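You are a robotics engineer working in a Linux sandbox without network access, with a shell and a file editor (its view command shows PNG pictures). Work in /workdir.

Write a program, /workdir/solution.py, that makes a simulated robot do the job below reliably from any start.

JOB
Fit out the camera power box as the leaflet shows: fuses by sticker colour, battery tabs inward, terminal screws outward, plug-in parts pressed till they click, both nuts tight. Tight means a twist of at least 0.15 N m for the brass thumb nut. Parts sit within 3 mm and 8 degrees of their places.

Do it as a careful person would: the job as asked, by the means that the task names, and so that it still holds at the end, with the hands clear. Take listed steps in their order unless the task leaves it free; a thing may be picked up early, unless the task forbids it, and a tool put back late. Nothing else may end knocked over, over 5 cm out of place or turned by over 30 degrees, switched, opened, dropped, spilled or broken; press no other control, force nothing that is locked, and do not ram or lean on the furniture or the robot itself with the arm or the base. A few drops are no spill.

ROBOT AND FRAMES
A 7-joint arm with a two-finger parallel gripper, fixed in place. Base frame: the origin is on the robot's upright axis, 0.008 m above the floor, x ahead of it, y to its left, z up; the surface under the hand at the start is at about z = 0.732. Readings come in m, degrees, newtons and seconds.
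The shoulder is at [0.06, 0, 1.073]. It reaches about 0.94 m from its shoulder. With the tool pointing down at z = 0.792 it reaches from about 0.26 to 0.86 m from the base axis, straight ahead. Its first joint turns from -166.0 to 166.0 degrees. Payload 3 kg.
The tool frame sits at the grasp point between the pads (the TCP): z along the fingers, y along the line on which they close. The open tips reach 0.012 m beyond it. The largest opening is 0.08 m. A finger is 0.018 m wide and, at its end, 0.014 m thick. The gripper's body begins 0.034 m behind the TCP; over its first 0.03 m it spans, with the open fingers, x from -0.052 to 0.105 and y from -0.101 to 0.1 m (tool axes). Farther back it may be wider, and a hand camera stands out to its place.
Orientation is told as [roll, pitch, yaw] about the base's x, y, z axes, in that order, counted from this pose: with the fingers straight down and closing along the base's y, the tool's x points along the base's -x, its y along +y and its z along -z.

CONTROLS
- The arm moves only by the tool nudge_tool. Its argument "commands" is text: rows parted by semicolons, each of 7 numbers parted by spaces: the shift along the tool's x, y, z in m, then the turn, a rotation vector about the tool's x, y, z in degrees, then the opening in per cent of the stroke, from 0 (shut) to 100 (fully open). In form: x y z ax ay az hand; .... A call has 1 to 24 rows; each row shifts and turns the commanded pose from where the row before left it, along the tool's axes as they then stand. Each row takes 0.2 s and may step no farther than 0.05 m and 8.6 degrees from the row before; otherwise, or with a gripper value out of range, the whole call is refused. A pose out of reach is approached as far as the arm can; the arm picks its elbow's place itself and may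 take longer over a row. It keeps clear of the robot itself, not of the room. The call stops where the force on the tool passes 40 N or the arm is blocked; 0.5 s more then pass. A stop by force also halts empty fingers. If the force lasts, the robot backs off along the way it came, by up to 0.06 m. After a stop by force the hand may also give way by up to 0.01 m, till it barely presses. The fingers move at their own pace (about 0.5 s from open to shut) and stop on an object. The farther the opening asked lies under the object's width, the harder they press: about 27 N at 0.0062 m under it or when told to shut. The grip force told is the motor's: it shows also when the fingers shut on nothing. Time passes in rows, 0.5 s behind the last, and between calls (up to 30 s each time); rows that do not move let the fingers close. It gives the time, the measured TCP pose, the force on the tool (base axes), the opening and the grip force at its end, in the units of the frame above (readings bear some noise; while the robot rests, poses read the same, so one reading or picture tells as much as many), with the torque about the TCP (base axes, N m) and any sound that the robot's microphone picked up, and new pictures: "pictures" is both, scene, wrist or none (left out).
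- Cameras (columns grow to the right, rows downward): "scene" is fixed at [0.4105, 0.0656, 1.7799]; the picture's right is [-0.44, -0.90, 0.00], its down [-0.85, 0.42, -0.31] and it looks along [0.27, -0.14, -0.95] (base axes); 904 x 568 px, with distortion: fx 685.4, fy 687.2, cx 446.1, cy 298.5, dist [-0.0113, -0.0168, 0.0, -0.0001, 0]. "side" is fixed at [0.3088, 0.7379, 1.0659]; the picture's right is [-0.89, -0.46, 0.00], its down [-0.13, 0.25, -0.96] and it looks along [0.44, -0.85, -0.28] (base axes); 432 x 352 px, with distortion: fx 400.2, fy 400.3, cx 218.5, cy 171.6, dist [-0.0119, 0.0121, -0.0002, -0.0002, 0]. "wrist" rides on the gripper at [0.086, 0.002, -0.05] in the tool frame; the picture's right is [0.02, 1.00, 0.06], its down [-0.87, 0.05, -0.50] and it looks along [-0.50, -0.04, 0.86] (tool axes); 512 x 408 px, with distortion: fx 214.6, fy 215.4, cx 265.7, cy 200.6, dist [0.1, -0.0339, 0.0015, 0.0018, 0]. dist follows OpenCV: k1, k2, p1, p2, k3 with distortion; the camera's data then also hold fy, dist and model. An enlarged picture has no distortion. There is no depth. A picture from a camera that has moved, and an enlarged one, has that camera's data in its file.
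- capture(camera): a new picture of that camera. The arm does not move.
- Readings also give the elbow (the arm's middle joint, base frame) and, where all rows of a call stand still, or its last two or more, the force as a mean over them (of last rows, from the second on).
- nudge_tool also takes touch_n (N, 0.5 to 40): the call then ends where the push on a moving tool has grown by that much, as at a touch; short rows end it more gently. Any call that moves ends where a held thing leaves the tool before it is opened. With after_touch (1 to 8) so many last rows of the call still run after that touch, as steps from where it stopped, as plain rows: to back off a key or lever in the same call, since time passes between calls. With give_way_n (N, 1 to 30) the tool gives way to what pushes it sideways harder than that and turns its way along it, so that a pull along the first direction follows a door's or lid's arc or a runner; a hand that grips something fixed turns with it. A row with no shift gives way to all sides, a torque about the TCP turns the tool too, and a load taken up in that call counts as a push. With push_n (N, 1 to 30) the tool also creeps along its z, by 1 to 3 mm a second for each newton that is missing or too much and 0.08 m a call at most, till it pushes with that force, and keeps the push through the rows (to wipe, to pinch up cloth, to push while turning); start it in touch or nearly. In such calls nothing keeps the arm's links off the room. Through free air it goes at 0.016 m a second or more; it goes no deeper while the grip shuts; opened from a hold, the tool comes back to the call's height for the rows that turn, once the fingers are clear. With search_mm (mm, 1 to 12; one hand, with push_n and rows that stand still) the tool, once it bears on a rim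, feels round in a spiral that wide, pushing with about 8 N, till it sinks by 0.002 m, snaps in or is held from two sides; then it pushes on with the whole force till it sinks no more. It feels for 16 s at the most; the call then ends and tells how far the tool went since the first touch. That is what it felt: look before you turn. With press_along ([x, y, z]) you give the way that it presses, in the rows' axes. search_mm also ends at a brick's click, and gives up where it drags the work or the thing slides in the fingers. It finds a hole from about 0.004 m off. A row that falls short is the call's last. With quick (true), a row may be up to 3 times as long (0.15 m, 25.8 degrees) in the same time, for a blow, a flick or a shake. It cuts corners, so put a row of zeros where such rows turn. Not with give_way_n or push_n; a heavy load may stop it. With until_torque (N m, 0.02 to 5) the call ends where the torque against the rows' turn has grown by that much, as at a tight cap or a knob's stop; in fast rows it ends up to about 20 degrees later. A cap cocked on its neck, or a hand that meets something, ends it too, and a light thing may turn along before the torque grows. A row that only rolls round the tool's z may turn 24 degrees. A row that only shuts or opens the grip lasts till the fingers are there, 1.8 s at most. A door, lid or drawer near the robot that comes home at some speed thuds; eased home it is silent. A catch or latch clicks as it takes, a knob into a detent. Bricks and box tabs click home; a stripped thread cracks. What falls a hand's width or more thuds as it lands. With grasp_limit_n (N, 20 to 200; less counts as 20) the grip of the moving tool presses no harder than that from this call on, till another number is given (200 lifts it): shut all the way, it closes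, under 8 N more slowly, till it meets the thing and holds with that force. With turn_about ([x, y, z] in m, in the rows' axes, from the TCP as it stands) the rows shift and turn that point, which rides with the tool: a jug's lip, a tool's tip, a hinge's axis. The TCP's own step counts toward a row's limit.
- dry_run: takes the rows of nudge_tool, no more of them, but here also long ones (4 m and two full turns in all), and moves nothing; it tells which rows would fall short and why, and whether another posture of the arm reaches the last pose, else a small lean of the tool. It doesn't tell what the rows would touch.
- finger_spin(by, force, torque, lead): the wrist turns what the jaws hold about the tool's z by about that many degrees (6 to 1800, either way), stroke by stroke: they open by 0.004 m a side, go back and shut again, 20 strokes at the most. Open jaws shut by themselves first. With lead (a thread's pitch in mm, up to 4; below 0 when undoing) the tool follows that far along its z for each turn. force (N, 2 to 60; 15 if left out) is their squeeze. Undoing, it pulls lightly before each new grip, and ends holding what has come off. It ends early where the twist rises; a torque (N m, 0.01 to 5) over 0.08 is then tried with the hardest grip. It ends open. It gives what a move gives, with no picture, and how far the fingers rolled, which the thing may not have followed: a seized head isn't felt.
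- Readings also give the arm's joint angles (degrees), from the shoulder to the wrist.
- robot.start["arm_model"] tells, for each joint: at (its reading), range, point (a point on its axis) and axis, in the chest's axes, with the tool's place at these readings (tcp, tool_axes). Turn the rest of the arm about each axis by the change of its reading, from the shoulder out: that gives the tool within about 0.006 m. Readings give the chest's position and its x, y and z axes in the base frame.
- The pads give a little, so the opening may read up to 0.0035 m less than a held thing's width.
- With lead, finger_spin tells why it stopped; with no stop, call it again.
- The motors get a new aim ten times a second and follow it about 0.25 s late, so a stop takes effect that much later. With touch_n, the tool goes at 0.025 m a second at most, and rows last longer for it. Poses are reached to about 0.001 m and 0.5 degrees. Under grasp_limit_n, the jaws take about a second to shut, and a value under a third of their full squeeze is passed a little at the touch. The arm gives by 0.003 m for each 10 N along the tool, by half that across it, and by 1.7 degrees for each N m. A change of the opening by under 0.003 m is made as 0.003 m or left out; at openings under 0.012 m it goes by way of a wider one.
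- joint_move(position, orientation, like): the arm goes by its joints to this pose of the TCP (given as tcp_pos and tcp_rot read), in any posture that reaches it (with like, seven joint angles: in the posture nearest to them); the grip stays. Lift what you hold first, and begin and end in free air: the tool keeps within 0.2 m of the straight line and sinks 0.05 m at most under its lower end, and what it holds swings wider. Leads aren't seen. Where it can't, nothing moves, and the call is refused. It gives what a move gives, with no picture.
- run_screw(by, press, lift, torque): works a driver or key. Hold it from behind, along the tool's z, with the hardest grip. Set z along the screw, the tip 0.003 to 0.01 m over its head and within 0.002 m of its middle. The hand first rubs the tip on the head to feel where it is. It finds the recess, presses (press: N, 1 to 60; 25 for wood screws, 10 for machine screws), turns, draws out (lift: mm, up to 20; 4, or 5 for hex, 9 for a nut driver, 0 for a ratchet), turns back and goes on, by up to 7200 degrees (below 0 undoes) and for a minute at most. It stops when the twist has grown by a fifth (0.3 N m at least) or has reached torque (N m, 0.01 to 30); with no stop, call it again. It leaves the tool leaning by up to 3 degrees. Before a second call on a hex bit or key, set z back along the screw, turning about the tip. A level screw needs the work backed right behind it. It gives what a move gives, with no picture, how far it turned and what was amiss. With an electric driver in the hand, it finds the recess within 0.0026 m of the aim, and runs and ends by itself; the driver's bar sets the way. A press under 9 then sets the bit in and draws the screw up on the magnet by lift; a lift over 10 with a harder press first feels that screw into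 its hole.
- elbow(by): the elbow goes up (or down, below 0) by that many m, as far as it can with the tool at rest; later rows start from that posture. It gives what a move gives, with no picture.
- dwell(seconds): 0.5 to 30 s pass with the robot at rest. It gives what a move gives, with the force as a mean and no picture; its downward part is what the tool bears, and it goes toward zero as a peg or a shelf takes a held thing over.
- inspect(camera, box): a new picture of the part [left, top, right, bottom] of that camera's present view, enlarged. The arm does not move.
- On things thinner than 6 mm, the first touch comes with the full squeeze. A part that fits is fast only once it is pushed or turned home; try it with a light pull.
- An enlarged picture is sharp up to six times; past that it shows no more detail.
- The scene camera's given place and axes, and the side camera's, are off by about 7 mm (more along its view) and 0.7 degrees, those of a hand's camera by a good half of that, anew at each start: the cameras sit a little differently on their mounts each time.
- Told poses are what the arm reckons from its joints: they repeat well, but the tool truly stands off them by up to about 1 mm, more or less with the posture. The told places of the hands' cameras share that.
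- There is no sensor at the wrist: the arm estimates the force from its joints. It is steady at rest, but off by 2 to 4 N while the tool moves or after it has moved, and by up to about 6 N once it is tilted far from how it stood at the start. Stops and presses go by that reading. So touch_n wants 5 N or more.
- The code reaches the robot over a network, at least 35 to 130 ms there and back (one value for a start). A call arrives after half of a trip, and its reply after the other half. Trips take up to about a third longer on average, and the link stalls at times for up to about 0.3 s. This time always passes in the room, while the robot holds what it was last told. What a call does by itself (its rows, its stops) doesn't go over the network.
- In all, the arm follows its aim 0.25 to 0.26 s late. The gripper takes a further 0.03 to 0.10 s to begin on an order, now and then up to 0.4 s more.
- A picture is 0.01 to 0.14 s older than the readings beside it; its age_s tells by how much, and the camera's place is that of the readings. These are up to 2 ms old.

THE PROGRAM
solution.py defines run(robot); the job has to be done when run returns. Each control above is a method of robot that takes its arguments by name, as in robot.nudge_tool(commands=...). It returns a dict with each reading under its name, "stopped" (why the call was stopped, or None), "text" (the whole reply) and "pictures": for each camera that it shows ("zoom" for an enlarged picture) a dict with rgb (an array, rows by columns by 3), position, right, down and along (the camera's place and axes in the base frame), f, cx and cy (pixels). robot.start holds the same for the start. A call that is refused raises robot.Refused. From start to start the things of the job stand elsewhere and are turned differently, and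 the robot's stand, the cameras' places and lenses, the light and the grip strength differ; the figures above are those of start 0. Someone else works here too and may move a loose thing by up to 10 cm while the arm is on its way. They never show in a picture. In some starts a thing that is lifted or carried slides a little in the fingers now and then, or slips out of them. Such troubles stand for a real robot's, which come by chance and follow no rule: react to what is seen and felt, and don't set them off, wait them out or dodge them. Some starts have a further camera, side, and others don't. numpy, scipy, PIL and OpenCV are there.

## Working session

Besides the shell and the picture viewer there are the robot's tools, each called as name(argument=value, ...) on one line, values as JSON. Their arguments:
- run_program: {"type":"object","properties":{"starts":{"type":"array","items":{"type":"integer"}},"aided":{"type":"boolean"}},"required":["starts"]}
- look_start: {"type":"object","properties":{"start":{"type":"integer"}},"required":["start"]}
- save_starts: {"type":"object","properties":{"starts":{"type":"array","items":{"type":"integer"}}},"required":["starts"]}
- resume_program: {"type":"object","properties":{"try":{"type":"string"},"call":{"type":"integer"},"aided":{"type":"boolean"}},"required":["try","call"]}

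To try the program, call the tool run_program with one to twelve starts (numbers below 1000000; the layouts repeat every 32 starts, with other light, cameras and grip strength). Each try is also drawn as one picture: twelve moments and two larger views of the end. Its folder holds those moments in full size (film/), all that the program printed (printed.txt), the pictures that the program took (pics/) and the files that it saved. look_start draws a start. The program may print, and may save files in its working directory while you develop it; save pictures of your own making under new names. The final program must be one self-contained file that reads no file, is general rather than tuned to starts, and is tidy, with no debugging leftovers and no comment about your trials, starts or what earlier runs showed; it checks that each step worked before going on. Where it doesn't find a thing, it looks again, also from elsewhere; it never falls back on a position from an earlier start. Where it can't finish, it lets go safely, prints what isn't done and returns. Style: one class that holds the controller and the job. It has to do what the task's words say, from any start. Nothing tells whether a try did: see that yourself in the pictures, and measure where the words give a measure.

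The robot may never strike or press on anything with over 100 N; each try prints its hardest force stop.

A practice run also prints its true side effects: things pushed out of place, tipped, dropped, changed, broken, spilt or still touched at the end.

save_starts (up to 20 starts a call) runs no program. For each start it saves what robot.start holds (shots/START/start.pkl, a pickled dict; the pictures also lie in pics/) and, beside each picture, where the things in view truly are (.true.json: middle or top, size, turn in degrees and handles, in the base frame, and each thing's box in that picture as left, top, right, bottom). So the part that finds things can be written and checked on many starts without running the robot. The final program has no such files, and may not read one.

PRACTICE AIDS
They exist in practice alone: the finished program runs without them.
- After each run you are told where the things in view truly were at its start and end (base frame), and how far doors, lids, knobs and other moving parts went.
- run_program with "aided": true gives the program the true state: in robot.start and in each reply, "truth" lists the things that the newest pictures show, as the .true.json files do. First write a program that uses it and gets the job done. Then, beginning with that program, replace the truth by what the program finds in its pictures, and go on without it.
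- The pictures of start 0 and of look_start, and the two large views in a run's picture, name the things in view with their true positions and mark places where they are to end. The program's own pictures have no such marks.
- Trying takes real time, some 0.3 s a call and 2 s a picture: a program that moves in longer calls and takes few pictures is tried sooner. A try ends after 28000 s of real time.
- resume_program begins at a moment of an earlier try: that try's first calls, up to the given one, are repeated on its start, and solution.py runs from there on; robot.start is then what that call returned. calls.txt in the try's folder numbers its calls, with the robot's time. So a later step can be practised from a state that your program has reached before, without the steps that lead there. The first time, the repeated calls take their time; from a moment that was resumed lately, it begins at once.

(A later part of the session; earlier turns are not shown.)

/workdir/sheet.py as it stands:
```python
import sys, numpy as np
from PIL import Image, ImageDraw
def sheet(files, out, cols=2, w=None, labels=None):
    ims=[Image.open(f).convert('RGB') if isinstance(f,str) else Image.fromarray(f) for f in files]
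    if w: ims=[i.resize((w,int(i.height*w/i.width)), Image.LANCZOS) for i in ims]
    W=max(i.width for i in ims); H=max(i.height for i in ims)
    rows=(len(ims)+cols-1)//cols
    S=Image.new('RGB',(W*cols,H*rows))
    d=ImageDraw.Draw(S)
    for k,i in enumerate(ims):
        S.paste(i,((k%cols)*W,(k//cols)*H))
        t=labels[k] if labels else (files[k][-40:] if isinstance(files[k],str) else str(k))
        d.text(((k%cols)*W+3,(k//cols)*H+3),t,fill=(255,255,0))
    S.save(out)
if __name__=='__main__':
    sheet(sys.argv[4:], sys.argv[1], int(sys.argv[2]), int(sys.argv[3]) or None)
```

```bash
cd /workdir && cat s/50_plan.py; sed -n 285,372p s/00_head.py; sed -n 1,45p s/05_kit.py
```

```text
    # -------------------------------------------------------------------------- planning a move

    def grip_attitudes(self, part, askew):
        """Tool axes that close on two opposite faces of the part, or askew to them, with the faces' normal and a cost."""
        up, normals = upmost(part.frame), []
        pairs = 2 if part.kind.shape == 'fuse' else 3
        for axis in (part.frame @ part.kind.alike)[:, :3, :pairs].swapaxes(1, 2).reshape(-1, 3):
            if abs(axis @ up) < 0.05 and all(abs(axis @ other) < 0.99 for other in normals):
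                normals += [axis, -axis]
        yaws = (0,) if part.kind.shape == 'nut' else (0, 15, -15, 25, -25, 33, -33, 44)
        rolls = (0, 8, -8, 13, -13, 18, -18, 25, -25) + ((30, -30, 35, -35) if part.kind.large else ())
        skews = list(itertools.product(yaws, rolls))[1:] if askew else [(0, 0)]
        tilts = (-34, -26, -14, 0, 14, 28, 40, 50) if askew else (-40, -36, -32, -24, -16, -8, 0, 8, 16, 24, 35, 45, 48, 50, 52, 55, 58)
        for normal, (yaw, roll), tilt in itertools.product(normals, skews, tilts):
            axes = np.column_stack([np.cross(normal, -up), normal, -up]) @ rot(Z * yaw) @ rot(X * roll) @ rot(Y * tilt)
            if axes[2, 2] < -0.5 and part.kind.half @ np.abs(normal @ part.frame[:3, :3]) < 35:
                yield axes, normal, 0.004 * abs(tilt) + 0.006 * abs(yaw) + 0.02 * abs(roll)

    def grips(self, part, askew):
        """Ways to take the part with enough of the pads on it, each with the pose in which the pads then hold it."""
        kind, up, middle = part.kind, upmost(part.frame), part.frame[:3, 3]
        hull = kind.hull.clip((-12, -99, -99), (12, 99, 99)) if kind.large else kind.hull
        hull = apply(part.frame, hull) - middle
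        top, height = (hull @ up).max(), np.ptp(hull @ up)
        depths = np.array([*(height - np.array([0.7, 1.4, 2.4])), 5, 6, 7, 9, 11, 14, 19, 25, 31, 37, 43])
        depths = depths[(depths > 2) & (depths < min(50 if askew else 20, height - 0.6 + 30 * norm(up[:2])))]
        rows = [np.zeros(0, GRIP)]
        for axes, normal, cost in self.grip_attitudes(part, askew):
            closing, sideways, lengthwise = axes[:, 1], unit(np.cross(up, axes[:, 1])), np.cross(up, normal)
            width, inward = np.ptp(hull @ closing), np.cross(closing, sideways)
            inward *= -np.sign(inward @ up)
            centring = closing * ((hull @ closing).max() - width / 2)
            if kind.large:
                width = (np.ptp(hull @ normal) + 24 * norm(np.cross(normal, closing))) / (normal @ closing)
            if width > 76:
                continue
            pad = PAD @ axes.T
            over_tip = pad @ up - (corners(hand_blocks(width + 4)[:2]) @ axes.T @ up).min()
            sunk = over_tip < np.maximum(depths, over_tip.min() + 1)[:, None]
            slides = np.array([0, 0.25, -0.25, 0.5, -0.5, 0.8, -0.8, 1.2, -1.2])[:7 if kind.large else 3 if askew else 9]
            slides = slides[:, None] * lengthwise * (kind.half @ np.abs(lengthwise @ part.frame[:3, :3]))
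            deep = (top - depths + over_tip[0] - pad[0] @ up) / (inward @ up)
            places = deep[:, None] * inward - (sunk @ pad @ sideways / sunk.sum(1))[:, None] * sideways
            places = (places[:, None] + slides).reshape(-1, 3)
            across = kind.half @ np.abs(normal @ part.frame[:3, :3])
            on_part = (np.abs((places[:, None] + pad) @ part.frame[:3, :3]) < kind.half).all(-1)
            on_part &= (places[:, None] + pad) @ up + across * abs(closing @ up) < top
            area = on_part.mean(1) * 17.5 * 19
            lever = np.abs((places + on_part @ pad / np.maximum(on_part.sum(1), 1)[:, None]) @ lengthwise)
            face = min(300, 4 * kind.half.prod() / across)
            merit = np.sqrt(np.minimum(area / face, 0.8)) - 0.025 * lever - cost
            tools = pose(places + middle + centring, axes)
            holds = pose(axes=rot(swing(normal @ axes, Y))) @ inv(tools) @ part.frame
            merit -= 0.4 * ~reachable(tools)
            good = np.flatnonzero((area > 0.17 * face) & reachable(tools, FULL_STRETCH - (1 if askew else 6)))
            rows.append(np.array([(tools[i], holds[i], width, width, lever[i], merit[i]) for i in good], GRIP))
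        return np.concatenate(rows)

    def mishaps_at(self, tools):
        """How often something has gone wrong near each of these tool poses."""
        return sum(((norm((tools - mishap)[:, :3, 3]) < 20) & (np.abs(tools - mishap)[:, :3, :3].max((1, 2), initial=0) < 0.3)
                    for mishap in self.mishaps), np.zeros(len(tools), int))

    def room_for(self, tools, widths, obstacles):
        """For each tool pose, a merit for the room around the hand (-inf without any) and the opening to use."""
        hands = np.repeat(join([hand_blocks(3.4), hand_blocks(8.4)[:4], hand_blocks(13)[:4]])[None], len(tools), 0)
        hands[:, :, 1, 3] += np.sign(hands[:, :, 1, 3]) * widths[:, None] / 2
        spare = clearance(moved(tools, hands), obstacles, 6.0) - (MARGINS + 2 * MARGINS[:4])
        roomy = (spare[:, 9:13] > 0).all(1) * (1 + (spare[:, 13:] > 0).all(1))
        mishaps = self.mishaps_at(tools)
        merit = 0.11 * roomy + 0.1 * spare[:, :2].min(1, initial=2) + 0.05 * spare[:, 2:7].min(1, initial=3)
        merit += 0.05 * np.minimum(spare[:, 8], 3) - 0.5 * mishaps
        opening = widths + np.array([3.6, 5.0, 8.5])[np.minimum(roomy, 2 - mishaps % 2)]
        return np.where((spare[:, :9] > 0).all(1), merit, -np.inf), np.minimum(opening, 80)

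    def turns_needed(self, kind, frame):
        """How many quarter turns between the fingers it takes to get the part upright."""
        up = max((variant[2, :3] for variant in frame @ kind.alike), key=lambda axis: axis[2])
        if abs(up[2]) > 0.7:
            return 0 if up[2] > 0 else 2
        return 1 if np.ptp(kind.hull @ unit(np.cross(up, Z))) < 71 else 2

    def free_spots(self, part, parking):
        """Two places on the bare table in front of the mat, with room to work on the part or only to park it."""
        near, pull, spacing = (self.in_box(300, -180, TABLE), 1, 50) if parking else (part.frame[:3, 3], 0.1, 140)
        rows = np.array([[-180], [-210], [-240]]) - 30 * part.kind.large
        spots = self.in_box(np.arange(-330, 400, 30), rows, TABLE).reshape(-1, 3)
        cost = pull * norm(spots - near) + np.abs(norm((spots - SHOULDER)[:, :2]) - 530)
        for other in self.loose_parts([part]):
            cost += 5 * np.maximum(0, spacing + other.kind.half.max() - norm(spots - other.frame[:3, 3]))
        first = spots[cost.argmin()]
        return [first, spots[(cost + 1000 * (norm(spots - first) < 100)).argmin()]]

    def table_places(self, kind, spots, turns, tips=(0,)):
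        """Steady poses on the table from which that many turns are still to go.

        A lying part is best taken again when its top points 60 degrees to one side of the robot.
        """
        places = []
        for (rank, spot), yaw in itertools.product(enumerate(spots), (0, 30, 60)):
            for axes in rot(Z * (bearing(spot - SHOULDER) + yaw)) @ CUBE_TURNS:
                on_edge = kind.shape in ('fuse', 'strap') and np.ptp(kind.hull @ axes[2]) > 9
                if self.turns_needed(kind, pose(axes=axes)) == turns and not on_edge:
                    merit = -abs(axes[:, 2] @ unit((spot - SHOULDER) * (1, 1, 0)) + 0.5) - 0.2 * rank
                    for tipped in (rot(axis * tip) @ axes for tip in tips for axis in axes.T[:3 if tip else 1]):
                        places.append((pose(spot - Z * (kind.hull @ tipped[2]).min(), tipped), merit))
        return places

    def holder_places(self, kind):
        """Poses of a fuse that stands in a holder, upright or leaning a little."""
        foot, holders = pose(Z * kind.half[2]), SOCKETS['fuse holder'] if kind.shape == 'fuse' else []
        return [(self.box @ pose(np.array([x, y, rim]) * self.scale, rot(Z * yaw) @ rot(X * lean)) @ foot, -0.02 * abs(lean))
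                for x, y, _, _, rim in holders for yaw in (90, -90) for lean in (0, 4, -4, 8, -8)]

    def best_pair(self, grips, places, obstacles):
        """The best of these grips on a part and of these places for it, or None if none go together."""
        best, in_part = None, inv(grips['hold'])
        for place, merit in sorted(places, key=lambda entry: -entry[1]) if len(grips) else ():
            tools = place @ in_part
            merits = grips['merit'] + merit - 0.004 * angle(tools[:, :3, 2], -Z)
            chosen = np.flatnonzero((tools[:, 2, 2] < -0.5) & (merits + 0.7 > (best.merit if best else -np.inf)))
            chosen = chosen[reachable(tools[chosen])]
            if len(chosen):
                room, openings = self.room_for(tools[chosen], grips['width'][chosen], obstacles)
                room += merits[chosen] - 0.0002 * np.abs(heading(tools[chosen])[1] - heading(grips['tool'][chosen])[1])
                if room.max() > (best.merit if best else -np.inf):
                    best = Record(index=chosen[room.argmax()], place=place, merit=room.max(), release=openings[room.argmax()])
        return best

    @staticmethod
    def under(part, obstacles):
        """The obstacles with the ground no higher than the part, which tells best how high it lies."""
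        obstacles, ground = obstacles.copy(), obstacles[:, :2, 4].min(1) > 40
        obstacles[ground, 2, 3] += np.clip(clearance(part.blocks, obstacles[ground]).min(), -2, 0)
        return obstacles

    def free_grips(self, part, askew, obstacles):
        """The grips for which the hand has room."""
        grips = self.grips(part, askew)
        for batch in np.array_split(grips, len(grips) // 2000 + 1):
            room, batch['opening'] = self.room_for(batch['tool'], batch['width'], obstacles)
            room[clearance(moved(batch['tool'], hand_blocks(0)[4:]), part.blocks).min(1, initial=9) < 1] = -np.inf
            batch['merit'] += room
        return grips[(grips['merit'] > -np.inf) & (self.mishaps_at(grips['tool']) < 2)]

    def way_out(self, part, obstacles):
        """Level motions that slide a hemmed-in part, bit by bit, to where the fingers have room round it."""
        middle = part.frame[:3, 3]
        foot = np.append(middle[:2], apply(part.frame, part.kind.hull)[:, 2].min())
        raised = obstacles[bounds(obstacles)[1][2] > foot[2] + 2.5]
        grid = np.stack(np.mgrid[-120:121:3, -120:121:3, -90:91:15], -1)
        motions = pose(middle + grid * (1, 1, 0), rot(grid[0, 0] * Z)) @ pose(-middle)
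        start = tuple(np.array(grid.shape[:3]) // 2)
        room = clearance(moved(motions, part.blocks), raised, 6.0).min(-1)
        borne = clearance(moved(pose(foot + grid[:, :, :1] * (1, 1, 0)), block(0, 0, 1, 1, 0, 1)), obstacles)[..., 0] < 2.5
        cost = 4 * np.exp(-room.clip(-5) / 1.5) + 10 * ~ndimage.minimum_filter(borne, 5)
        cost[(room < min(room[start], 0) - 1) | ~borne] = np.inf
        level = levelled(part.frame)
        lying = Record(kind=part.kind, frame=pose(foot - Z * (part.kind.hull @ level[2, :3]).min(), level))
        final, free, grips = np.full(cost.shape, np.inf), borne & (room > 3), self.grips(lying, False)
        for axis in range(3):
            alike = grips[np.abs(grips['hold'][:, 1, axis]) > 0.9]
            for grip in alike[np.argsort(alike['merit'])[-1:]]:
                tools = motions[free] @ grip['tool']
                spare = clearance(moved(tools, hand_blocks(grip['width'])[:6]), raised, 8.0).min(1, initial=8)
                penalty = 4 * (8 - spare) + 50 * self.mishaps_at(tools) + 50 * (norm(tools[:, :2, 3]) > 830)
                final[free] = np.minimum(final[free], np.where(spare > 2.5, penalty, np.inf))
        return motions[cheapest_way(cost, final, start)]

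    def plan_drag(self, part, obstacles):
        """A drag under the end of a rubber pad that takes the part as far as it can on its way out, or None."""
        motions, hull = self.way_out(part, obstacles), apply(part.frame, part.kind.hull)
        top = hull[:, 2].max()
        crown = np.append(hull[hull[:, 2] > top - 3, :2].mean(0), top - 1)
        offsets = np.array(list(itertools.product((0, -4, 4, -8, 8), (0, -2, 2, -4, 4), [-12])))
        drags = []
        for opening in (1.0, 22.0, 45.0, 80.0) if len(motions) > 1 else ():
            tools = (pose(crown, spins(24) @ DOWN)[:, None] @ pose(offsets + Y * (opening / 2 + (opening > 1)))).reshape(-1, 4, 4)
            merit = -np.tile(norm(offsets * (0.4, 0.8, 0)), 24) - 0.5 * np.sqrt(opening) - 20 * self.mishaps_at(tools)
            spare = np.where(merit > -40, 4.0, 0)
            for count, motion in enumerate(motions):
                ends = motion @ tools[spare > 0]
                room = (clearance(moved(ends, hand_blocks(opening)), obstacles, 8.0) - MARGINS).min(1, initial=4)
                spare[spare > 0] = np.minimum(spare[spare > 0], room * reachable(ends))
                if count and spare.max() > 0:
                    best = np.argmax(np.where(spare > 0, merit + spare, -np.inf))
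                    drags.append(Record(goal='drag', askew=False, tool=tools[best], path=motions[:count + 1] @ tools[best],
                                        hold=inv(tools[best]) @ part.frame, place=motion @ part.frame, opening=opening,
                                        merit=merit[best] + spare[best] + count))
        return max(drags, key=lambda drag: drag.merit, default=None)

    @staticmethod
    def fit_to_install(kind, grips):
        """Whether each grip holds the part from above, by its middle and by the faces that its seat leaves free."""
        straight = np.abs(grips['hold'][:, 2, 2]) > (0.999 if kind.shape == 'nut' else 0.98)
        faces = np.abs(grips['hold'][:, 1, :3]) @ {'terminal': X, 'fuse': Y}.get(kind.shape, X + Y) > 0.9
        return straight & faces & (grips['lever'] < (0.3 * kind.half[0] if kind.large else 1.5))

    def plan(self, part, step=None, ignore=()):
        """The move that brings the part nearest to its seat: into it, upright, or to a free spot of the table."""
        kind, obstacles = part.kind, join([self.obstacles([part, *ignore]), self.keep_out])
        spots = self.free_spots(part, step is None)
        in_the_way = join(other.blocks for other in self.loose_parts([part, *ignore]))
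        rests = [('table', self.table_places(kind, spots, turns)) for turns in range(3)]
        tips = (55, -55, 64, -64) if kind.shape in ('fuse', 'strap') else (12, -12, 22, -22)
        tipped = ('table', self.table_places(kind, spots[:1], int(kind.shape != 'strap'), tips))
        for askew in (False, True):
            grips = self.free_grips(part, askew, self.under(part, obstacles))
            stages = [rests[self.turns_needed(kind, part.frame)]]
            if step and not askew:
                stages = [('seat', [(seat, 0) for seat in step.seat @ kind.alike]), ('holder', self.holder_places(kind))]
            stages += [*rests[:2], tipped, rests[2]]
            for goal, places in stages:
                usable = self.fit_to_install(kind, grips) | (goal != 'seat')
                places = [entry for entry in places if clearance(moved(entry[0], kind.blocks), in_the_way).min() > 0.5]
                move = self.best_pair(grips[usable], places, obstacles)
                if move:
                    grip = grips[usable][move.index]
                    return Record(goal=goal, askew=askew, place=move.place, release=move.release,
                                  **dict(zip(GRIP.names, grip)))
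            drag = None if askew or kind.large else self.plan_drag(part, self.under(part, obstacles))
            if drag:
                return drag
        return None

    return unit(np.concatenate([flat, np.ones_like(flat[..., :1])], -1) @ view.eye[:3, :3].T)


def on_level(view, pixels, height):
    way = rays(view, pixels)
    return view.eye[:3, 3] + way * (height - view.eye[2, 3]) / np.minimum(way[..., 2:], -0.05)


def in_picture(view, pixels, margin=3):
    return ((pixels > margin) & (pixels < np.array(view.rgb.shape[1::-1]) - 1 - margin)).all(-1)


def sample(image, pixels):
    pixels = np.clip(np.rint(pixels), 0, np.array(image.shape[1::-1]) - 1).astype(int)
    return image[pixels[..., 1], pixels[..., 0]]


def silhouette(view, blocks, margin=0.0):
    mask = np.zeros(view.rgb.shape[:2], np.uint8)
    for outline in project(view, corners(blocks + (0, 0, 0, 0, margin))).clip(-9000, 9000).reshape(-1, 8, 2):
        cv2.fillConvexPoly(mask, cv2.convexHull(np.rint(outline).astype(np.int32)), 1)
    return mask > 0


def blobs(view, mask, height):
    """The patches of a mask, measured as if they lay at this height."""
    found = []
    for contour in cv2.findContours(mask.astype(np.uint8), cv2.RETR_LIST, cv2.CHAIN_APPROX_SIMPLE)[0]:
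        if cv2.contourArea(contour, oriented=True) <= -12:
            hull = on_level(view, cv2.convexHull(contour)[:, 0], height)[:, :2].astype(np.float32)
            moments = cv2.moments(hull)
            centre = np.array([moments['m10'] / moments['m00'], moments['m01'] / moments['m00'], height])
            found.append(Record(centre=centre, area=moments['m00'], hull=hull, sides=sorted(cv2.minAreaRect(hull)[1]),
                                whole=in_picture(view, contour[:, 0], 1).all()))
    return found


def edge_keys(pixels, normals, weight):
    """Search keys that bring edges together which are near each other and run alike."""
    twice = 2 * np.arctan2(normals[:, 1], normals[:, 0])
    return np.column_stack([pixels, weight * np.cos(twice), weight * np.sin(twice)])


def find_edges(view):
    """Index the picture's edge points, leaving out grain, soft shadows and small dots."""
    def direction(tensor, blur):
        xx, xy, yy = cv2.split(cv2.GaussianBlur(tensor, (0, 0), blur))
        return np.arctan2(2 * xy, xx - yy) / 2, np.hypot(2 * xy, xx - yy) / (xx + yy + 1e-6)

    image = cv2.GaussianBlur(view.rgb.astype(np.float32), (0, 0), 0.9)
    gx, gy = cv2.Scharr(image, -1, 1, 0) / 32, cv2.Scharr(image, -1, 0, 1) / 32
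    tensor = np.dstack([np.einsum('ijk,ijk->ij', a, b) for a, b in ((gx, gx), (gx, gy), (gy, gy))])
    strength = np.sqrt(tensor[..., 0] + tensor[..., 2])
    turn, straightness = direction(tensor, 1.2)[0], direction(tensor, 3.0)[1]
    nx, ny = np.cos(turn), np.sin(turn)
    rows, columns = np.indices(turn.shape, np.float32)
    ahead, behind = (cv2.remap(strength, columns + s * nx, rows + s * ny, cv2.INTER_LINEAR) for s in (1, -1))
    shading = cv2.morphologyEx(cv2.blur(strength, (3, 3)), cv2.MORPH_OPEN, np.ones((9, 9), np.uint8))
    keep = (strength > np.maximum(ahead, behind)) & (straightness > 0.55)
    keep &= strength > np.minimum(1.6 * shading, 8) + max(0.6, np.median(strength))
    offset = (ahead - behind)[keep] / (2 * (2 * strength - ahead - behind)[keep] + 1e-6)
    normals = np.column_stack([nx[keep], ny[keep]])
    view.points = np.column_stack([columns[keep], rows[keep]]) + normals * offset[:, None]
    view.points, normals = np.vstack([view.points, (-1e4, -1e4)]), np.vstack([normals, (1, 0)])
    view.tree = cKDTree(edge_keys(view.points, normals, 14))


def match_edges(view, frames, edges):
    """Pair a model's edges, in each of several poses, with the nearest edges in the picture."""
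    if not hasattr(view, 'tree'):
        find_edges(view)
    local = inv(view.eye) @ frames
    point, along, first, second = np.einsum('hij,nkj->khni', local[:, :3, :3], edges, optimize=True)
    point = point + local[:, None, :3, 3]
    facing = [np.sum(normal * unit(point), -1) < -0.03 for normal in (first, second)]
    size = np.maximum(point[..., 2], 1) / view.f
    pixels = point[..., :2] / size[..., None] + view.centre
    across = np.cross(point, along)
    across /= np.maximum(norm(across[..., :2]), 1e-9)[..., None]
    sharp = angle(edges[:, 2], edges[:, 3]) > 45
    shown = np.where(sharp, facing[0] | facing[1], facing[0] ^ facing[1]) & in_picture(view, pixels)
    distance, nearest = np.zeros(shown.shape), np.zeros(shown.shape, int)
    distance[shown], nearest[shown] = view.tree.query(edge_keys(pixels[shown], across[shown], 14), eps=0.3)
    target = view.points[nearest]
    weight = shown * np.where(facing[0] & facing[1], 0.4, 1.0) * norm(np.cross(unit(point), along))
    return Record(weight=weight, target=target, normal=across[..., :2], across=across @ view.eye[:3, :3].T,
                  error=np.sum((target - pixels) * across[..., :2], -1) * size, distance=distance, size=size)


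def refine(views, frames, edges, tolerances, free=np.eye(6)):
    """Pull each pose onto the pictures' edges. The columns of free are the allowed shifts and turns."""
    damping = np.diag(np.repeat([0.02, 0.02 * np.mean(edges[:, 0] ** 2)], 3))
    for tolerance in tolerances:
        arms = edges[:, 0] @ frames[:, :3, :3].swapaxes(1, 2)
        matrix, pull = damping, 0
        for view in views:
            match = match_edges(view, frames, edges)
            slopes = np.concatenate([match.across, np.cross(arms, match.across)], -1)
            weighted = (slopes * (match.weight / (1 + (match.distance / tolerance) ** 2) ** 2)[..., None]).swapaxes(1, 2)
            matrix, pull = matrix + weighted @ slopes, pull + weighted @ match.error[..., None]
        step = np.linalg.solve(free.T @ matrix @ free, free.T @ pull)[..., 0] @ free.T
        frames = pose(frames[:, :3, 3] + step[:, :3], rot(np.degrees(step[:, 3:])) @ frames[:, :3, :3])
    return frames


def edge_support(views, frames, edges, covers=None, tolerance=3.5):
    """The share of a model's edges that the pictures bear out; covers lists the blocks that may hide them."""
    found, expected = 0, 2.0
    for view in views:
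        match = match_edges(view, frames, edges)
        for weight, frame, blocks in zip(match.weight, frames, covers or ()):
            weight[hidden(apply(frame, edges[:, 0]), view.eye[:3, 3], join([blocks, view.fingers]))] = 0
        found = found + np.sum(match.weight * np.exp(-(match.distance / tolerance) ** 2), 1)
        expected = expected + match.weight.sum(1)
    return found / expected


def best_distinct(frames, scores, count):
    chosen = []
    for frame in frames[np.argsort(-scores)]:
        if all(norm(frame[:3, 3] - other[:3, 3]) > 1 or np.abs(frame[:3, :3].T @ other[:3, :3]).max(0).min() < 0.99
               for other in chosen):
            chosen.append(frame)
            if len(chosen) == count:
                break
    return np.array(chosen)


# ------------------------------------------------------------------------------ the kit

COLUMNS = (np.arange(6) - 2.5) * 34.0
TABLE, MAT, FLOOR, RIM, STUD_TOP = -23.8, -13.8, -10.4, 16.0, 61.5
STUDS = ((51.0, 95.3), (173.0, 95.3))
```

```bash
cd /workdir && sed -n 1,22p s/05_kit.py && cat s/x_debug.py && cat s/x_t.py && ls runs | tail -30
```

```text
def refine(views, frames, edges, tolerances, free=np.eye(6)):
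    """Pull each pose onto the pictures' edges. The columns of free are the allowed shifts and turns."""
    damping = np.diag(np.repeat([0.02, 0.02 * np.mean(edges[:, 0] ** 2)], 3))
    for tolerance in tolerances:
        arms = edges[:, 0] @ frames[:, :3, :3].swapaxes(1, 2)
        matrix, pull = damping, 0
        for view in views:
            match = match_edges(view, frames, edges)
            slopes = np.concatenate([match.across, np.cross(arms, match.across)], -1)
            weighted = (slopes * (match.weight / (1 + (match.distance / tolerance) ** 2) ** 2)[..., None]).swapaxes(1, 2)
            matrix, pull = matrix + weighted @ slopes, pull + weighted @ match.error[..., None]
        step = np.linalg.solve(free.T @ matrix @ free, free.T @ pull)[..., 0] @ free.T
        frames = pose(frames[:, :3, 3] + step[:, :3], rot(np.degrees(step[:, 3:])) @ frames[:, :3, :3])
    return frames


def edge_support(views, frames, edges, covers=None, tolerance=3.5):
    """The share of a model's edges that the pictures bear out; covers lists the blocks that may hide them."""
    found, expected = 0, 2.0
    for view in views:
        match = match_edges(view, frames, edges)


import pickle, time, re, traceback
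np.set_printoptions(precision=1, suppress=True, linewidth=200)
_log=open('log.txt','w')
NAME={'terminal':'terminal block','battery':'stand-by battery','strap':'battery strap','supply':'supply module'}
class Spy:
    def __init__(s,r): s.r=r; s.start=r.start; s.Refused=r.Refused; s.truth=[]; s.n=0; s.t=0
    def __getattr__(s,n):
        def f(**k):
            d=getattr(s.r,n)(**k); s.n+=1; s.t=d.get('time_s',s.t)
            if n=='inspect': s.truth=d.get('truth') or []
            for l in d['text'].split('\n'):
                if n!='inspect' and l.split(':')[0] not in ('mean force','time_s','tcp_pos','tcp_rot','force','torque','finger_gap','gripper_force','joint angles','elbow','chest position','chest axes','stops so far') and 'joints allow' not in l and 'as much as was asked' not in l and n not in('elbow','finger_spin'): log('    >>',l[:170])
            if n=='finger_spin': log('    spin',k['by'],re.findall(r'rolled: (\S+)',d['text']),[l[:60] for l in d['text'].split('\n') if 'stopped' in l or 'heard' in l])
            return d
        return f
SPY=None
def log(*a): _print('%d'%SPY.n,*a,file=_log,flush=True)
_print=print
def print(*a): log('!!',*a); _print(*a)
class Debug(PowerBoxFitter):
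    def b(j,p): return (apply(inv(j.box),p)/j.scale).round()
    def err(j,kind,frame):
        T=[t for t in SPY.truth if t['name']==NAME.get(kind.name,kind.name)]
        c=apply(frame,(kind.hull.max(0)+kind.hull.min(0))/2)
        if not T: return None
        t=min(T,key=lambda t:norm(np.array(t['centre'])*1000-c)); return np.array(t['centre'])*1000-c,t['yaw'],t['tilt']
    def dump(j,tag,**k):
        vs=[Record(**{a:b for a,b in v.__dict__.items() if a not in('tree','masks','points')}) for v in k.pop('views',[])]
        pickle.dump(dict(views=vs,box=j.box,scale=j.scale,me=j.mount_error,mount=j.mount,lens=j.lens if not vs else None,cast=j.cast,tool=j.tool,aim=j.aim,gap=j.gap,opening=j.opening,truth=SPY.truth,done=[s.done for s in j.steps],flags=[(s.clicked,s.tight) for s in j.steps],home=j.home,stickers=[s.name for s in j.stickers],parts=[(p.kind.name,p.frame,p.fitted,p.set_out) for p in j.parts],**k),open('%04d_%s.pkl'%(SPY.n,tag),'wb'))
    def locate(j,views,kind,point,hints=()):
        r=super().locate(views,kind,point,hints); j.sc.append('%s %.2f'%(kind.name,r[1])); j.views=views; j.best=max(j.best,r[1]); return r
    def study(j,point,kinds,attempt=0,hints=()):
        j.sc=[]; j.views=[]; j.best=0; p=super().study(point,kinds,attempt,hints)
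        if p: j.forget(p)
        if j.best<0.62: j.dump('study',views=j.views,point=point,kinds=[k.name for k in kinds],hints=hints)
        if p: j.parts.append(p)
        x=''
        if p:
            x='up %s'%p.frame[2,:3].round(2).tolist()
            if len(hints): x+=' moved %s %.0f'%((p.frame-hints[0])[:3,3]@j.box[:3,:3],norm(rotvec(inv(hints[0])@p.frame@p.kind.alike)).min())
            e=j.err(p.kind,p.frame)
            if e and norm(e[0])>2: x+=' TRUTH-OFF %s'%e[0]
        log('  study',j.b(point),*j.sc,x); return p
    def search(j,near):
        log('search'); super().search(near); log('search end, missing',[k.name for k in j.missing()])
    def advance(j,steps):
        j.dump('state'); super().advance(steps)
    def carry_out(j,part,m,step=None):
        f=lambda T:'t%.0f/r%.0f'%(np.degrees(np.arctan2(T[2,0],-T[2,2])),np.degrees(np.arcsin(T[2,1])))
        g=inv(m.hold)
        log('MOVE',part.kind.name,j.b(part.frame[:3,3]),'%s%s%s %s>%s c%s o%.0f,%.0f'%(m.goal,'*' if m.askew else '','' if step else ' PARK',f(m.tool),f(m.place@g),'xyz'[np.abs(g[:3,1]).argmax()],m.opening-getattr(m,'width',0),getattr(m,'release',0)-getattr(m,'width',0)),j.b(m.place[:3,3]),'t=%.0f'%SPY.t)
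        return super().carry_out(part,m,step)
    def pick(j,part,m):
        try: super().pick(part,m)
        except RuntimeError: log('  gap %.1f for %.1f'%(j.gap,m.width),'short',(j.tool-m.tool)[:3,3]@j.box[:3,:3],j.force); j.dump('short',move=m); raise
    def plug_in(j,step,place):
        n=SPY.n; T=place@inv(j.held.frame); r=super().plug_in(step,place); log('  plug_in',r,step.clicked,'calls',SPY.n-n,(j.tool-T)[:3,3]@j.box[:3,:3],j.force); return r
    def feel_in(j,place,entry,touch):
        n=SPY.n; T=place@inv(j.held.frame); r=super().feel_in(place,entry,touch); log('  feel_in',r,'calls',SPY.n-n,(j.tool-T)[:3,3]@j.box[:3,:3],j.force); return r
    def follow(j,*a,**k):
        r=super().follow(*a,**k)
        if getattr(j,'tr',None) is not None: j.tr.append((j.tool[2,3],j.force))
        return r
    def press(j,force,travel):
        j.tr=[]; z=j.tool[2,3]-travel+2; f=j.force
        try: r=super().press(force,travel); return r
        finally: log('  press',' '.join('%.1f:%.0f/%.0f'%(a-z,(b-f)[2],norm((b-f)[:2])) for a,b in j.tr)); j.tr=None
    def press_home(j,*a):
        log('  PRESS_HOME'); super().press_home(*a)
    def install(j,step,move):
        p=super().install(step,move); e=inv(step.seat)@p.frame@p.kind.alike
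        log('  DONE' if step.done else '  NOT SEATED',p.kind.name,e[0,:3,3],norm(rotvec(e)).min().round(1)); return p
def run(robot):
    global SPY
    SPY=Spy(robot); j=Debug(SPY); t0=time.time(); c0=time.process_time()
    try: j.run()
    except Exception: log('!! CRASH',traceback.format_exc())
    j.dump('end'); log('END done',sum(s.done for s in j.steps),'scale %.3f'%j.scale,'sim %.0f real %.0f cpu %.0f'%(SPY.t,time.time()-t0,time.process_time()-c0))
def restore(robot,f):
    global SPY
    SPY=Spy(robot); D=pickle.load(open(f,'rb')); SPY.n=int(f.split('/')[-1][:4])
    SPY.start=dict(robot.start,pictures={'wrist':D['lens']}); j=Debug(SPY)
    j.box,j.scale,j.mount_error,j.mount,j.cast=D['box'],D['scale'],D['me'],D['mount'],D['cast']
    j.kinds=kit(j.scale); j.stickers=[j.kinds[n] for n in D['stickers']]
    j.fixtures,j.keep_out=j.on_site(fixture_blocks()),j.on_site(keep_out_blocks())
    j.groups=j.list_steps(); j.steps=sum(j.groups,[])
    for s,d in zip(j.steps,D['done']): s.done=d
    for n,fr,fit,so in D['parts']: j.note(j.kinds[n],fr).__dict__.update(set_out=so,fitted=fit)
    j.aim,j.opening,j.home,j.unsure=D['aim'],D['opening'],D['home'],False
    for s,f in zip(j.steps,D['flags']): s.clicked,s.tight=f
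    return j
def run(robot):
    j=restore(robot,'/workdir/runs/025_start12/0144_state.pkl')
    orig=j.grip_attitudes
    def force(name,yaw,roll,tilt):
        def att(part,askew):
            for axes,normal,cost in (orig(part,True) if askew else ()):
                if abs(cost-(0.004*abs(tilt)+0.006*yaw+0.02*roll))<1e-6 and abs(abs(axes[2,1])-np.sin(np.radians(roll)))<.02: yield axes,normal,cost
        j.grip_attitudes=att
        try:
            p=j.look_again(next(p for p in j.parts if p.kind.name==name)); m=j.plan(p,next(s for s in j.steps if s.kind is p.kind))
            if m: j.carry_out(p,m)
            else: log('none',name,yaw,roll,tilt)
        except RuntimeError as e:
            log('!!',e); P=j.tool[:3,3]; j.clear_hand(); j.search(P)
        j.grip_attitudes=orig
    def drag(p,d,turn,op,off,yaw,n,roll):
        top=corners(p.blocks)[:,2].max(); c=p.frame[:3,3]
        T=pose(np.r_[c[:2],top-1],rot(Z*(bearing(p.frame[:3,0])+yaw))@spins(2)@DOWN@rot(X*roll))@pose((off[0],off[1]+op/2+(op>1),-12))
        T=T[np.abs(heading(T)[1]-20).argmin()]
        f0=Debug.follow; N=n; j.follow=lambda path,**o: f0(j,path,**(dict(o,push_n=N) if 'push_n' in o else o))
        n=6; M=np.array([pose(c+j.box[:3,:3]@(*d,0)*i/n,rot(Z*turn*i/n))@pose(-c) for i in range(n+1)])
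        log('DRAG',d,turn,op,off,yaw,N,roll)
        try: return j.drag(p,Record(tool=T,path=M@T,hold=inv(T)@p.frame,opening=op))
        except RuntimeError as e: log('!!',e); return j.parts[-1]
    try:
        for a in ((25,30,-26),(0,25,0),(0,30,0),(0,35,0)): force('battery',*a)
        for a in ((0,18,0),(25,8,-26)): force('supply',*a)
        p=j.look_again(min((p for p in j.parts if p.kind.shape=='fuse'),key=lambda p:norm(p.frame[:2,3]-(711,216))))
        for a in (((15,0),0,22.,(0,0),0,12,0),((-15,0),0,22.,(0,0),0,5,4),((15,0),0,22.,(0,0),90,5,4),((-15,0),0,22.,(0,0),0,3,0),((15,0),0,45.,(0,0),0,10,2.5),((-15,0),-30,1.,(4,2),0,12,0),((15,0),30,1.,(4,2),0,3,0),((-15,0),-30,1.,(8,4),90,12,0),((15,0),30,1.,(8,4),90,5,0),((-15,0),0,1.,(0,7),0,12,0),((15,0),0,1.,(0,7),0,5,0)): p=drag(p,*a)
    except Exception: log(traceback.format_exc())
021_start4
021_start5
021_start6
021_start8
021_start9
022_start8
023_start8
024_start0
024_start11
024_start12
024_start34
024_start35
024_start36
024_start37
024_start7
025_start12
025_start35
025_start36
025_start37
025_start41
025_start42
025_start45
025_start46
026_start46
027_start46
028_start46
029_start46
030_start46
031_start12
032_start12
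```

```bash
cd /workdir; cat i2.py; cat dev.py; cat ed.py
```

```text
import glob,re,sys,collections
C=collections.defaultdict(lambda:[0,[]])
for f in sorted(sum((glob.glob('runs/%s_start*/log.txt'%a) for a in sys.argv[1:]),[])):
    L=open(f).read().split('\n'); n=f.split('start')[1].split('/')[0]
    cur=None
    for l in L:
        m=re.match(r'(\d+) MOVE (?:\w+ )?(fuse|terminal|nut|relay|supply|battery|strap) (\[.*?\]) (\S+)( PARK)? (\S+) c(\w)',l)
        if m: cur=(m[2],m[4]+(m[5] or ''),m[7]); C[cur][0]+=1; at=m[3]
        elif cur and ('!!' in l or 'NOT SEATED' in l) and 'fitted out' not in l and 'no way' not in l and 'Not done' not in l:
            C[cur][1].append('%s:%s %s'%(n,l.split()[0],' '.join(l.split()[5:10]) if '!!' in l else 'NOTSEATED')); cur=None
for k in sorted(C): print(k,C[k][0],C[k][1])
import pickle,glob,json,time,sys,os
from PIL import Image
from sheet import sheet
src=''.join(open(f).read() for f in sorted(glob.glob('/workdir/s/[0-9]*.py')))
open('/workdir/lib.py','w').write(src)
from lib import *
np.set_printoptions(precision=2, suppress=True, linewidth=200)
def load(png,me=np.eye(4)):
    c=json.load(open(png[:-3]+'json')); told=PowerBoxFitter.camera_pose(c)
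    return Record(rgb=np.array(Image.open(png).convert('RGB')),f=c['f'],centre=np.array([c['cx'],c['cy']]),told=told,eye=told@me,fingers=join([]))
def data():
    for f in sorted(glob.glob('/workdir/runs/*/data.pkl')):
        D=pickle.load(open(f,'rb')); D['n']=int(f.split('start')[1].split('/')[0]); yield D
def job(D=None):
    j=PowerBoxFitter(Record(start=pickle.load(open('/workdir/shots/0/start.pkl','rb'))))
    if D: j.box,j.scale,j.mount_error,j.mount=D['box'],D['scale'],D['me'],D['mount']
    if D: j.kinds=kit(j.scale); j.read_colours(D['cal'][0]); j.fixtures=moved(j.box,scaled(fixture_blocks(),j.scale))
    return j
def dots(v,P,k=2,im=None,col=(255,0,255),r=1):
    if im is None: im=cv2.resize(v.rgb,None,fx=k,fy=k,interpolation=cv2.INTER_CUBIC)
    for u in ((project(v,P)+0.5)*k-0.5)*16:
        if np.abs(u).max()<1e6: cv2.circle(im,tuple(u.astype(int)),int(r*16),col,-1,cv2.LINE_AA,4)
    return im
def fulljob(D):
    j=job(D); j.steps=sum(j.list_steps(),[]); j.keep_out=moved(j.box,scaled(keep_out_blocks(),j.scale)); return j
def describe(j,part,m):
    if m is None: return 'NONE'
    f=lambda T:'t%.0f/r%.0f'%(np.degrees(np.arctan2(T[2,0],-T[2,2])),np.degrees(np.arcsin(T[2,1])))
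    g=inv(m.hold)
    if m.goal=='drag': return 'drag %s %.0f o%.0f'%(((m.place-part.frame)[:3,3]@j.box[:3,:2]).round(),rotvec(m.place@inv(part.frame))[2],m.opening)
    return '%s%s %s>%s c%s o%.0f,%.0f n%d'%(m.goal,'*' if m.askew else '',f(m.tool),f(m.place@g),'xyz'[np.abs(g[:3,1]).argmax()],m.opening-m.width,m.release-m.width,j.turns_needed(part.kind,m.place))+(' h%d'%round((-apply(inv(j.box),m.place[:3,3])[0]/j.scale-160)/37) if m.goal=='holder' else '')
def state(f):
    D=pickle.load(open(f,'rb')); j=job()
    j.box,j.scale,j.mount_error,j.mount,j.cast=D['box'],D['scale'],D['me'],D['mount'],D['cast']
    j.kinds=kit(j.scale); j.stickers=[j.kinds[n] for n in D['stickers']]
    j.fixtures,j.keep_out=j.on_site(fixture_blocks()),j.on_site(keep_out_blocks())
    j.steps=sum(j.list_steps(),[])
    for s,d in zip(j.steps,D['done']): s.done=d
    for n,fr,fit,so in D['parts']: j.note(j.kinds[n],fr).__dict__.update(set_out=so,fitted=fit)
    j.tool,j.aim,j.gap,j.opening=D['tool'],D['aim'],D['gap'],D['opening']
    return j,D
def overlay(v,kind,frame,k=1.5):
    if frame is None: return cv2.resize(v.rgb,None,fx=k,fy=k)
    m=match_edges(v,frame[None],kind.edges)
    return dots(v,apply(frame,kind.edges[m.weight[0]>0,0]),k,r=1.5)
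import re
def sub(f,a,b,n=1):
    p='/workdir/s/'+f; s=open(p).read()
    assert s.count(a)>=1,(f,a)
    assert n==0 or s.count(a)==n,(f,a,s.count(a))
    open(p,'w').write(s.replace(a,b))
def method(f,name,new):
    p='/workdir/s/'+f; s=open(p).read()
    m=re.search(r'(    @staticmethod\n)?    def %s\(.*?\n(?=\n    def |\n    @static|\n    # ---|\n*\Z)'%name,s,re.S); assert m,name
    s=s[:m.start()]+new.lstrip('\n')+s[m.end()+(0 if new else 1):]
    open(p,'w').write(s)
```

```bash
cd /workdir && sed -n 38,66p s/05_kit.py; grep -h "MOVE.*drag" runs/02[45]_*/log.txt | head -20; ls runs/025_start12 | head -50; cat runs/032_start12/log.txt | grep -A3 DRAG | cut -c1-150 | head -60
```

```text
    return np.array(chosen)


# ------------------------------------------------------------------------------ the kit

COLUMNS = (np.arange(6) - 2.5) * 34.0
TABLE, MAT, FLOOR, RIM, STUD_TOP = -23.8, -13.8, -10.4, 16.0, 61.5
STUDS = ((51.0, 95.3), (173.0, 95.3))
MAT_AREA, BOX_AREA, BOARD = (39.5, 41.7, 837.4, 326.6), (40, 43.5, 320.4, 200.4), (36.9, -2.55, 289.55, 91.95)
STICKER = (24.26, 14.21)
MAT_COLOUR = (-0.29, 0, -0.08)

# Sockets and holders as x, y, outer width, outer depth and the height of the rim.
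SOCKETS = {
    'supply': [(-48.0, 95.2, 107.0, 57.0, -2.3)],
    'battery': [(112.0, 95.4, 104.35, 50.5, 1.7)],
    'relay': [(152.0, -1.6, 32.8, 32.8, 7.7)],
    'fuse': [(x, 21.55, 10.0, 23.5, 9.6) for x in COLUMNS],
    'terminal': [(x, -22.5, 19.0, 12.9, 8.7) for x in COLUMNS],
    'fuse holder': [(-159.8 - 36.95 * i, 23.6, 10.6, 23.8, -5.9) for i in range(6)],
    'terminal holder': [(-159.8 - 36.95 * i, -56.3, 21.5, 15.6, -5.2) for i in range(6)],
}

# The middles of the wide pictures that cover the mat and the table round it.
SURVEY = ((310, 80), (300, -90), (30, 30), (30, -170), (-260, -120), (-260, 90))
OUTSKIRTS = ((-480, 60), (-460, -200), (-150, -280), (220, -280), (500, -180))

# Where to try a part that does not go in at once, along its own x and y.
TRIALS = ((0, 0), (0, 1.2), (0, -1.2), (1.2, 0), (-1.2, 0), (1, 1), (-1, -1), (1, -1), (-1, 1), (0, 2.4), (0, -2.4))
567 MOVE red fuse [-258.    2.  -12.] drag t0/r0>t0/r0 cz o1,0 [-248.  -13.  -12.] t=1229
632 MOVE purple fuse [-386.  104.  -16.] drag t0/r0>t-0/r0 cz o1,0 [-420.  102.  -16.] t=1347
415 MOVE red fuse [-219.   10.  -11.] drag t0/r0>t-0/r0 cx o1,0 [-213.   70.  -11.] t=994
406 MOVE purple fuse [-147.    1.  -12.] drag t0/r0>t0/r0 cz o1,0 [-156.  -16.  -12.] t=979
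665 MOVE purple fuse [-148.  -16.  -12.] drag t0/r0>t0/r0 cz o1,0 [-154.  -16.  -12.] t=1444
703 MOVE purple fuse [-142.  -21.  -13.] drag t0/r0>t0/r-0 cz o1,0 [-153.  -15.  -13.] t=1498
613 MOVE orange fuse [-143.    8.  -11.] drag t0/r0>t0/r-0 cz o1,0 [-149.  -18.  -11.] t=1368
626 MOVE orange fuse [-148.  -13.  -12.] drag t0/r0>t0/r0 cz o1,0 [-154.  -15.  -12.] t=1388
741 MOVE purple fuse [-365.   20.  -12.] drag t0/r0>t0/r-0 cx o1,0 [-378.   -4.  -12.] t=1593
808 MOVE orange fuse [-141.  -13.  -12.] drag t0/r0>t0/r0 cz o1,0 [-187.  -15.  -12.] t=1716
895 MOVE orange fuse [-159.  -22.  -11.] drag t0/r0>t-0/r0 cz o1,0 [-153.  -15.  -11.] t=1869
628 MOVE purple fuse [-394.    9.  -21.] drag t0/r0>t-0/r0 cz o1,0 [-416.   26.  -21.] t=1400
682 MOVE purple fuse [ -4. -86. -13.] drag t0/r0>t0/r-0 cz o1,0 [ -9. -94. -13.] t=1500
487 MOVE purple fuse [ 64. -90. -14.] drag t0/r0>t0/r-0 cz o1,0 [ 59. -94. -14.] t=1101
427 MOVE purple fuse [-147.    1.  -12.] drag t0/r0>t-0/r-0 cz o1,0 [-172.   -9.  -12.] t=1033
611 MOVE purple fuse [-322.   43.  -12.] drag t0/r0>t-0/r-0 cx o22,0 [-322.   47.  -12.] t=1413
702 MOVE purple fuse [-365.   21.  -12.] drag t0/r0>t-0/r-0 cx o1,0 [-373.   20.  -12.] t=1581
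770 MOVE orange fuse [-143.    8.  -12.] drag t0/r0>t0/r0 cz o1,0 [-168.   -9.  -12.] t=1707
837 MOVE purple fuse [-322.   43.  -11.] drag t0/r0>t-0/r-0 cz o45,0 [-324.   50.  -11.] t=1836
621 MOVE purple fuse [-394.   10.  -21.] drag t0/r0>t0/r-0 cx o1,0 [-412.   12.  -21.] t=1404
0029_study.pkl
0033_study.pkl
0037_study.pkl
0041_study.pkl
0063_study.pkl
0071_study.pkl
0126_study.pkl
0144_state.pkl
0166_state.pkl
0170_study.pkl
0187_state.pkl
0208_state.pkl
0229_study.pkl
0240_state.pkl
0274_study.pkl
0290_state.pkl
0312_state.pkl
0333_state.pkl
0356_state.pkl
0378_state.pkl
0417_state.pkl
0457_state.pkl
0509_state.pkl
0549_state.pkl
0600_state.pkl
0639_state.pkl
0686_state.pkl
0731_state.pkl
0778_state.pkl
0819_state.pkl
0840_end.pkl
calls.txt
film
film.png
log.txt
pics
printed.txt
solution.py
293 DRAG (15, 0) 0 22.0 (0, 0) 0 12 0
302   study [-304.   70.  -10.] orange fuse 0.83 up [0.0, 1.0, -0.0] moved [ 3.1 -6.  -1.6] 1
302 DRAG (-15, 0) 0 22.0 (0, 0) 0 5 4
304 !! the hand met something on its way down
304 DRAG (15, 0) 0 22.0 (0, 0) 90 5 4
316   study [-285.   64.  -13.] orange fuse 0.65 up [1.0, 0.01, 0.04] moved [-6.6 -5.1  7.4] 90
316 DRAG (-15, 0) 0 22.0 (0, 0) 0 3 0
324   study [-306.   58.   -5.] orange fuse 0.81 up [0.0, 1.0, -0.0] moved [ 3.4  4.8 -6.7] 90
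324 DRAG (15, 0) 0 45.0 (0, 0) 0 10 2.5
333   study [-303.   64.  -10.] orange fuse 0.83 up [0.0, 1.0, -0.0] moved [ 8.4 -4.3 -0.8] 1
333 DRAG (-15, 0) -30 1.0 (4, 2) 0 12 0
342   study [-306.   63.  -10.] orange fuse 0.80 up [0.0, 1.0, -0.0] moved [-1.3 -1.1 -1.6] 1
342 DRAG (15, 0) 30 1.0 (4, 2) 0 3 0
350   study [-293.   61.  -10.] orange fuse 0.85 up [-0.0, -1.0, -0.0] moved [-3.  -2.7 -2. ] 3
350 DRAG (-15, 0) -30 1.0 (8, 4) 90 12 0
359   study [-309.   60.  -11.] orange fuse 0.79 up [-0.01, -1.0, 0.07] moved [-1.9 -1.8 -1. ] 3
359 DRAG (15, 0) 30 1.0 (8, 4) 90 5 0
367   study [-297.   58.  -11.] orange fuse 0.84 up [0.0, -1.0, 0.0] moved [-2.8 -1.9 -1. ] 5
367 DRAG (-15, 0) 0 1.0 (0, 7) 0 12 0
376   study [-310.   59.  -11.] orange fuse 0.82 up [0.0, 1.0, -0.0] moved [-0.7 -1.1 -1. ] 1
376 DRAG (15, 0) 0 1.0 (0, 7) 0 5 0
386   study [-297.   59.  -10.] orange fuse 0.83 up [-0.0, -1.0, -0.0] moved [-0.3 -1.2 -1.1] 0
```

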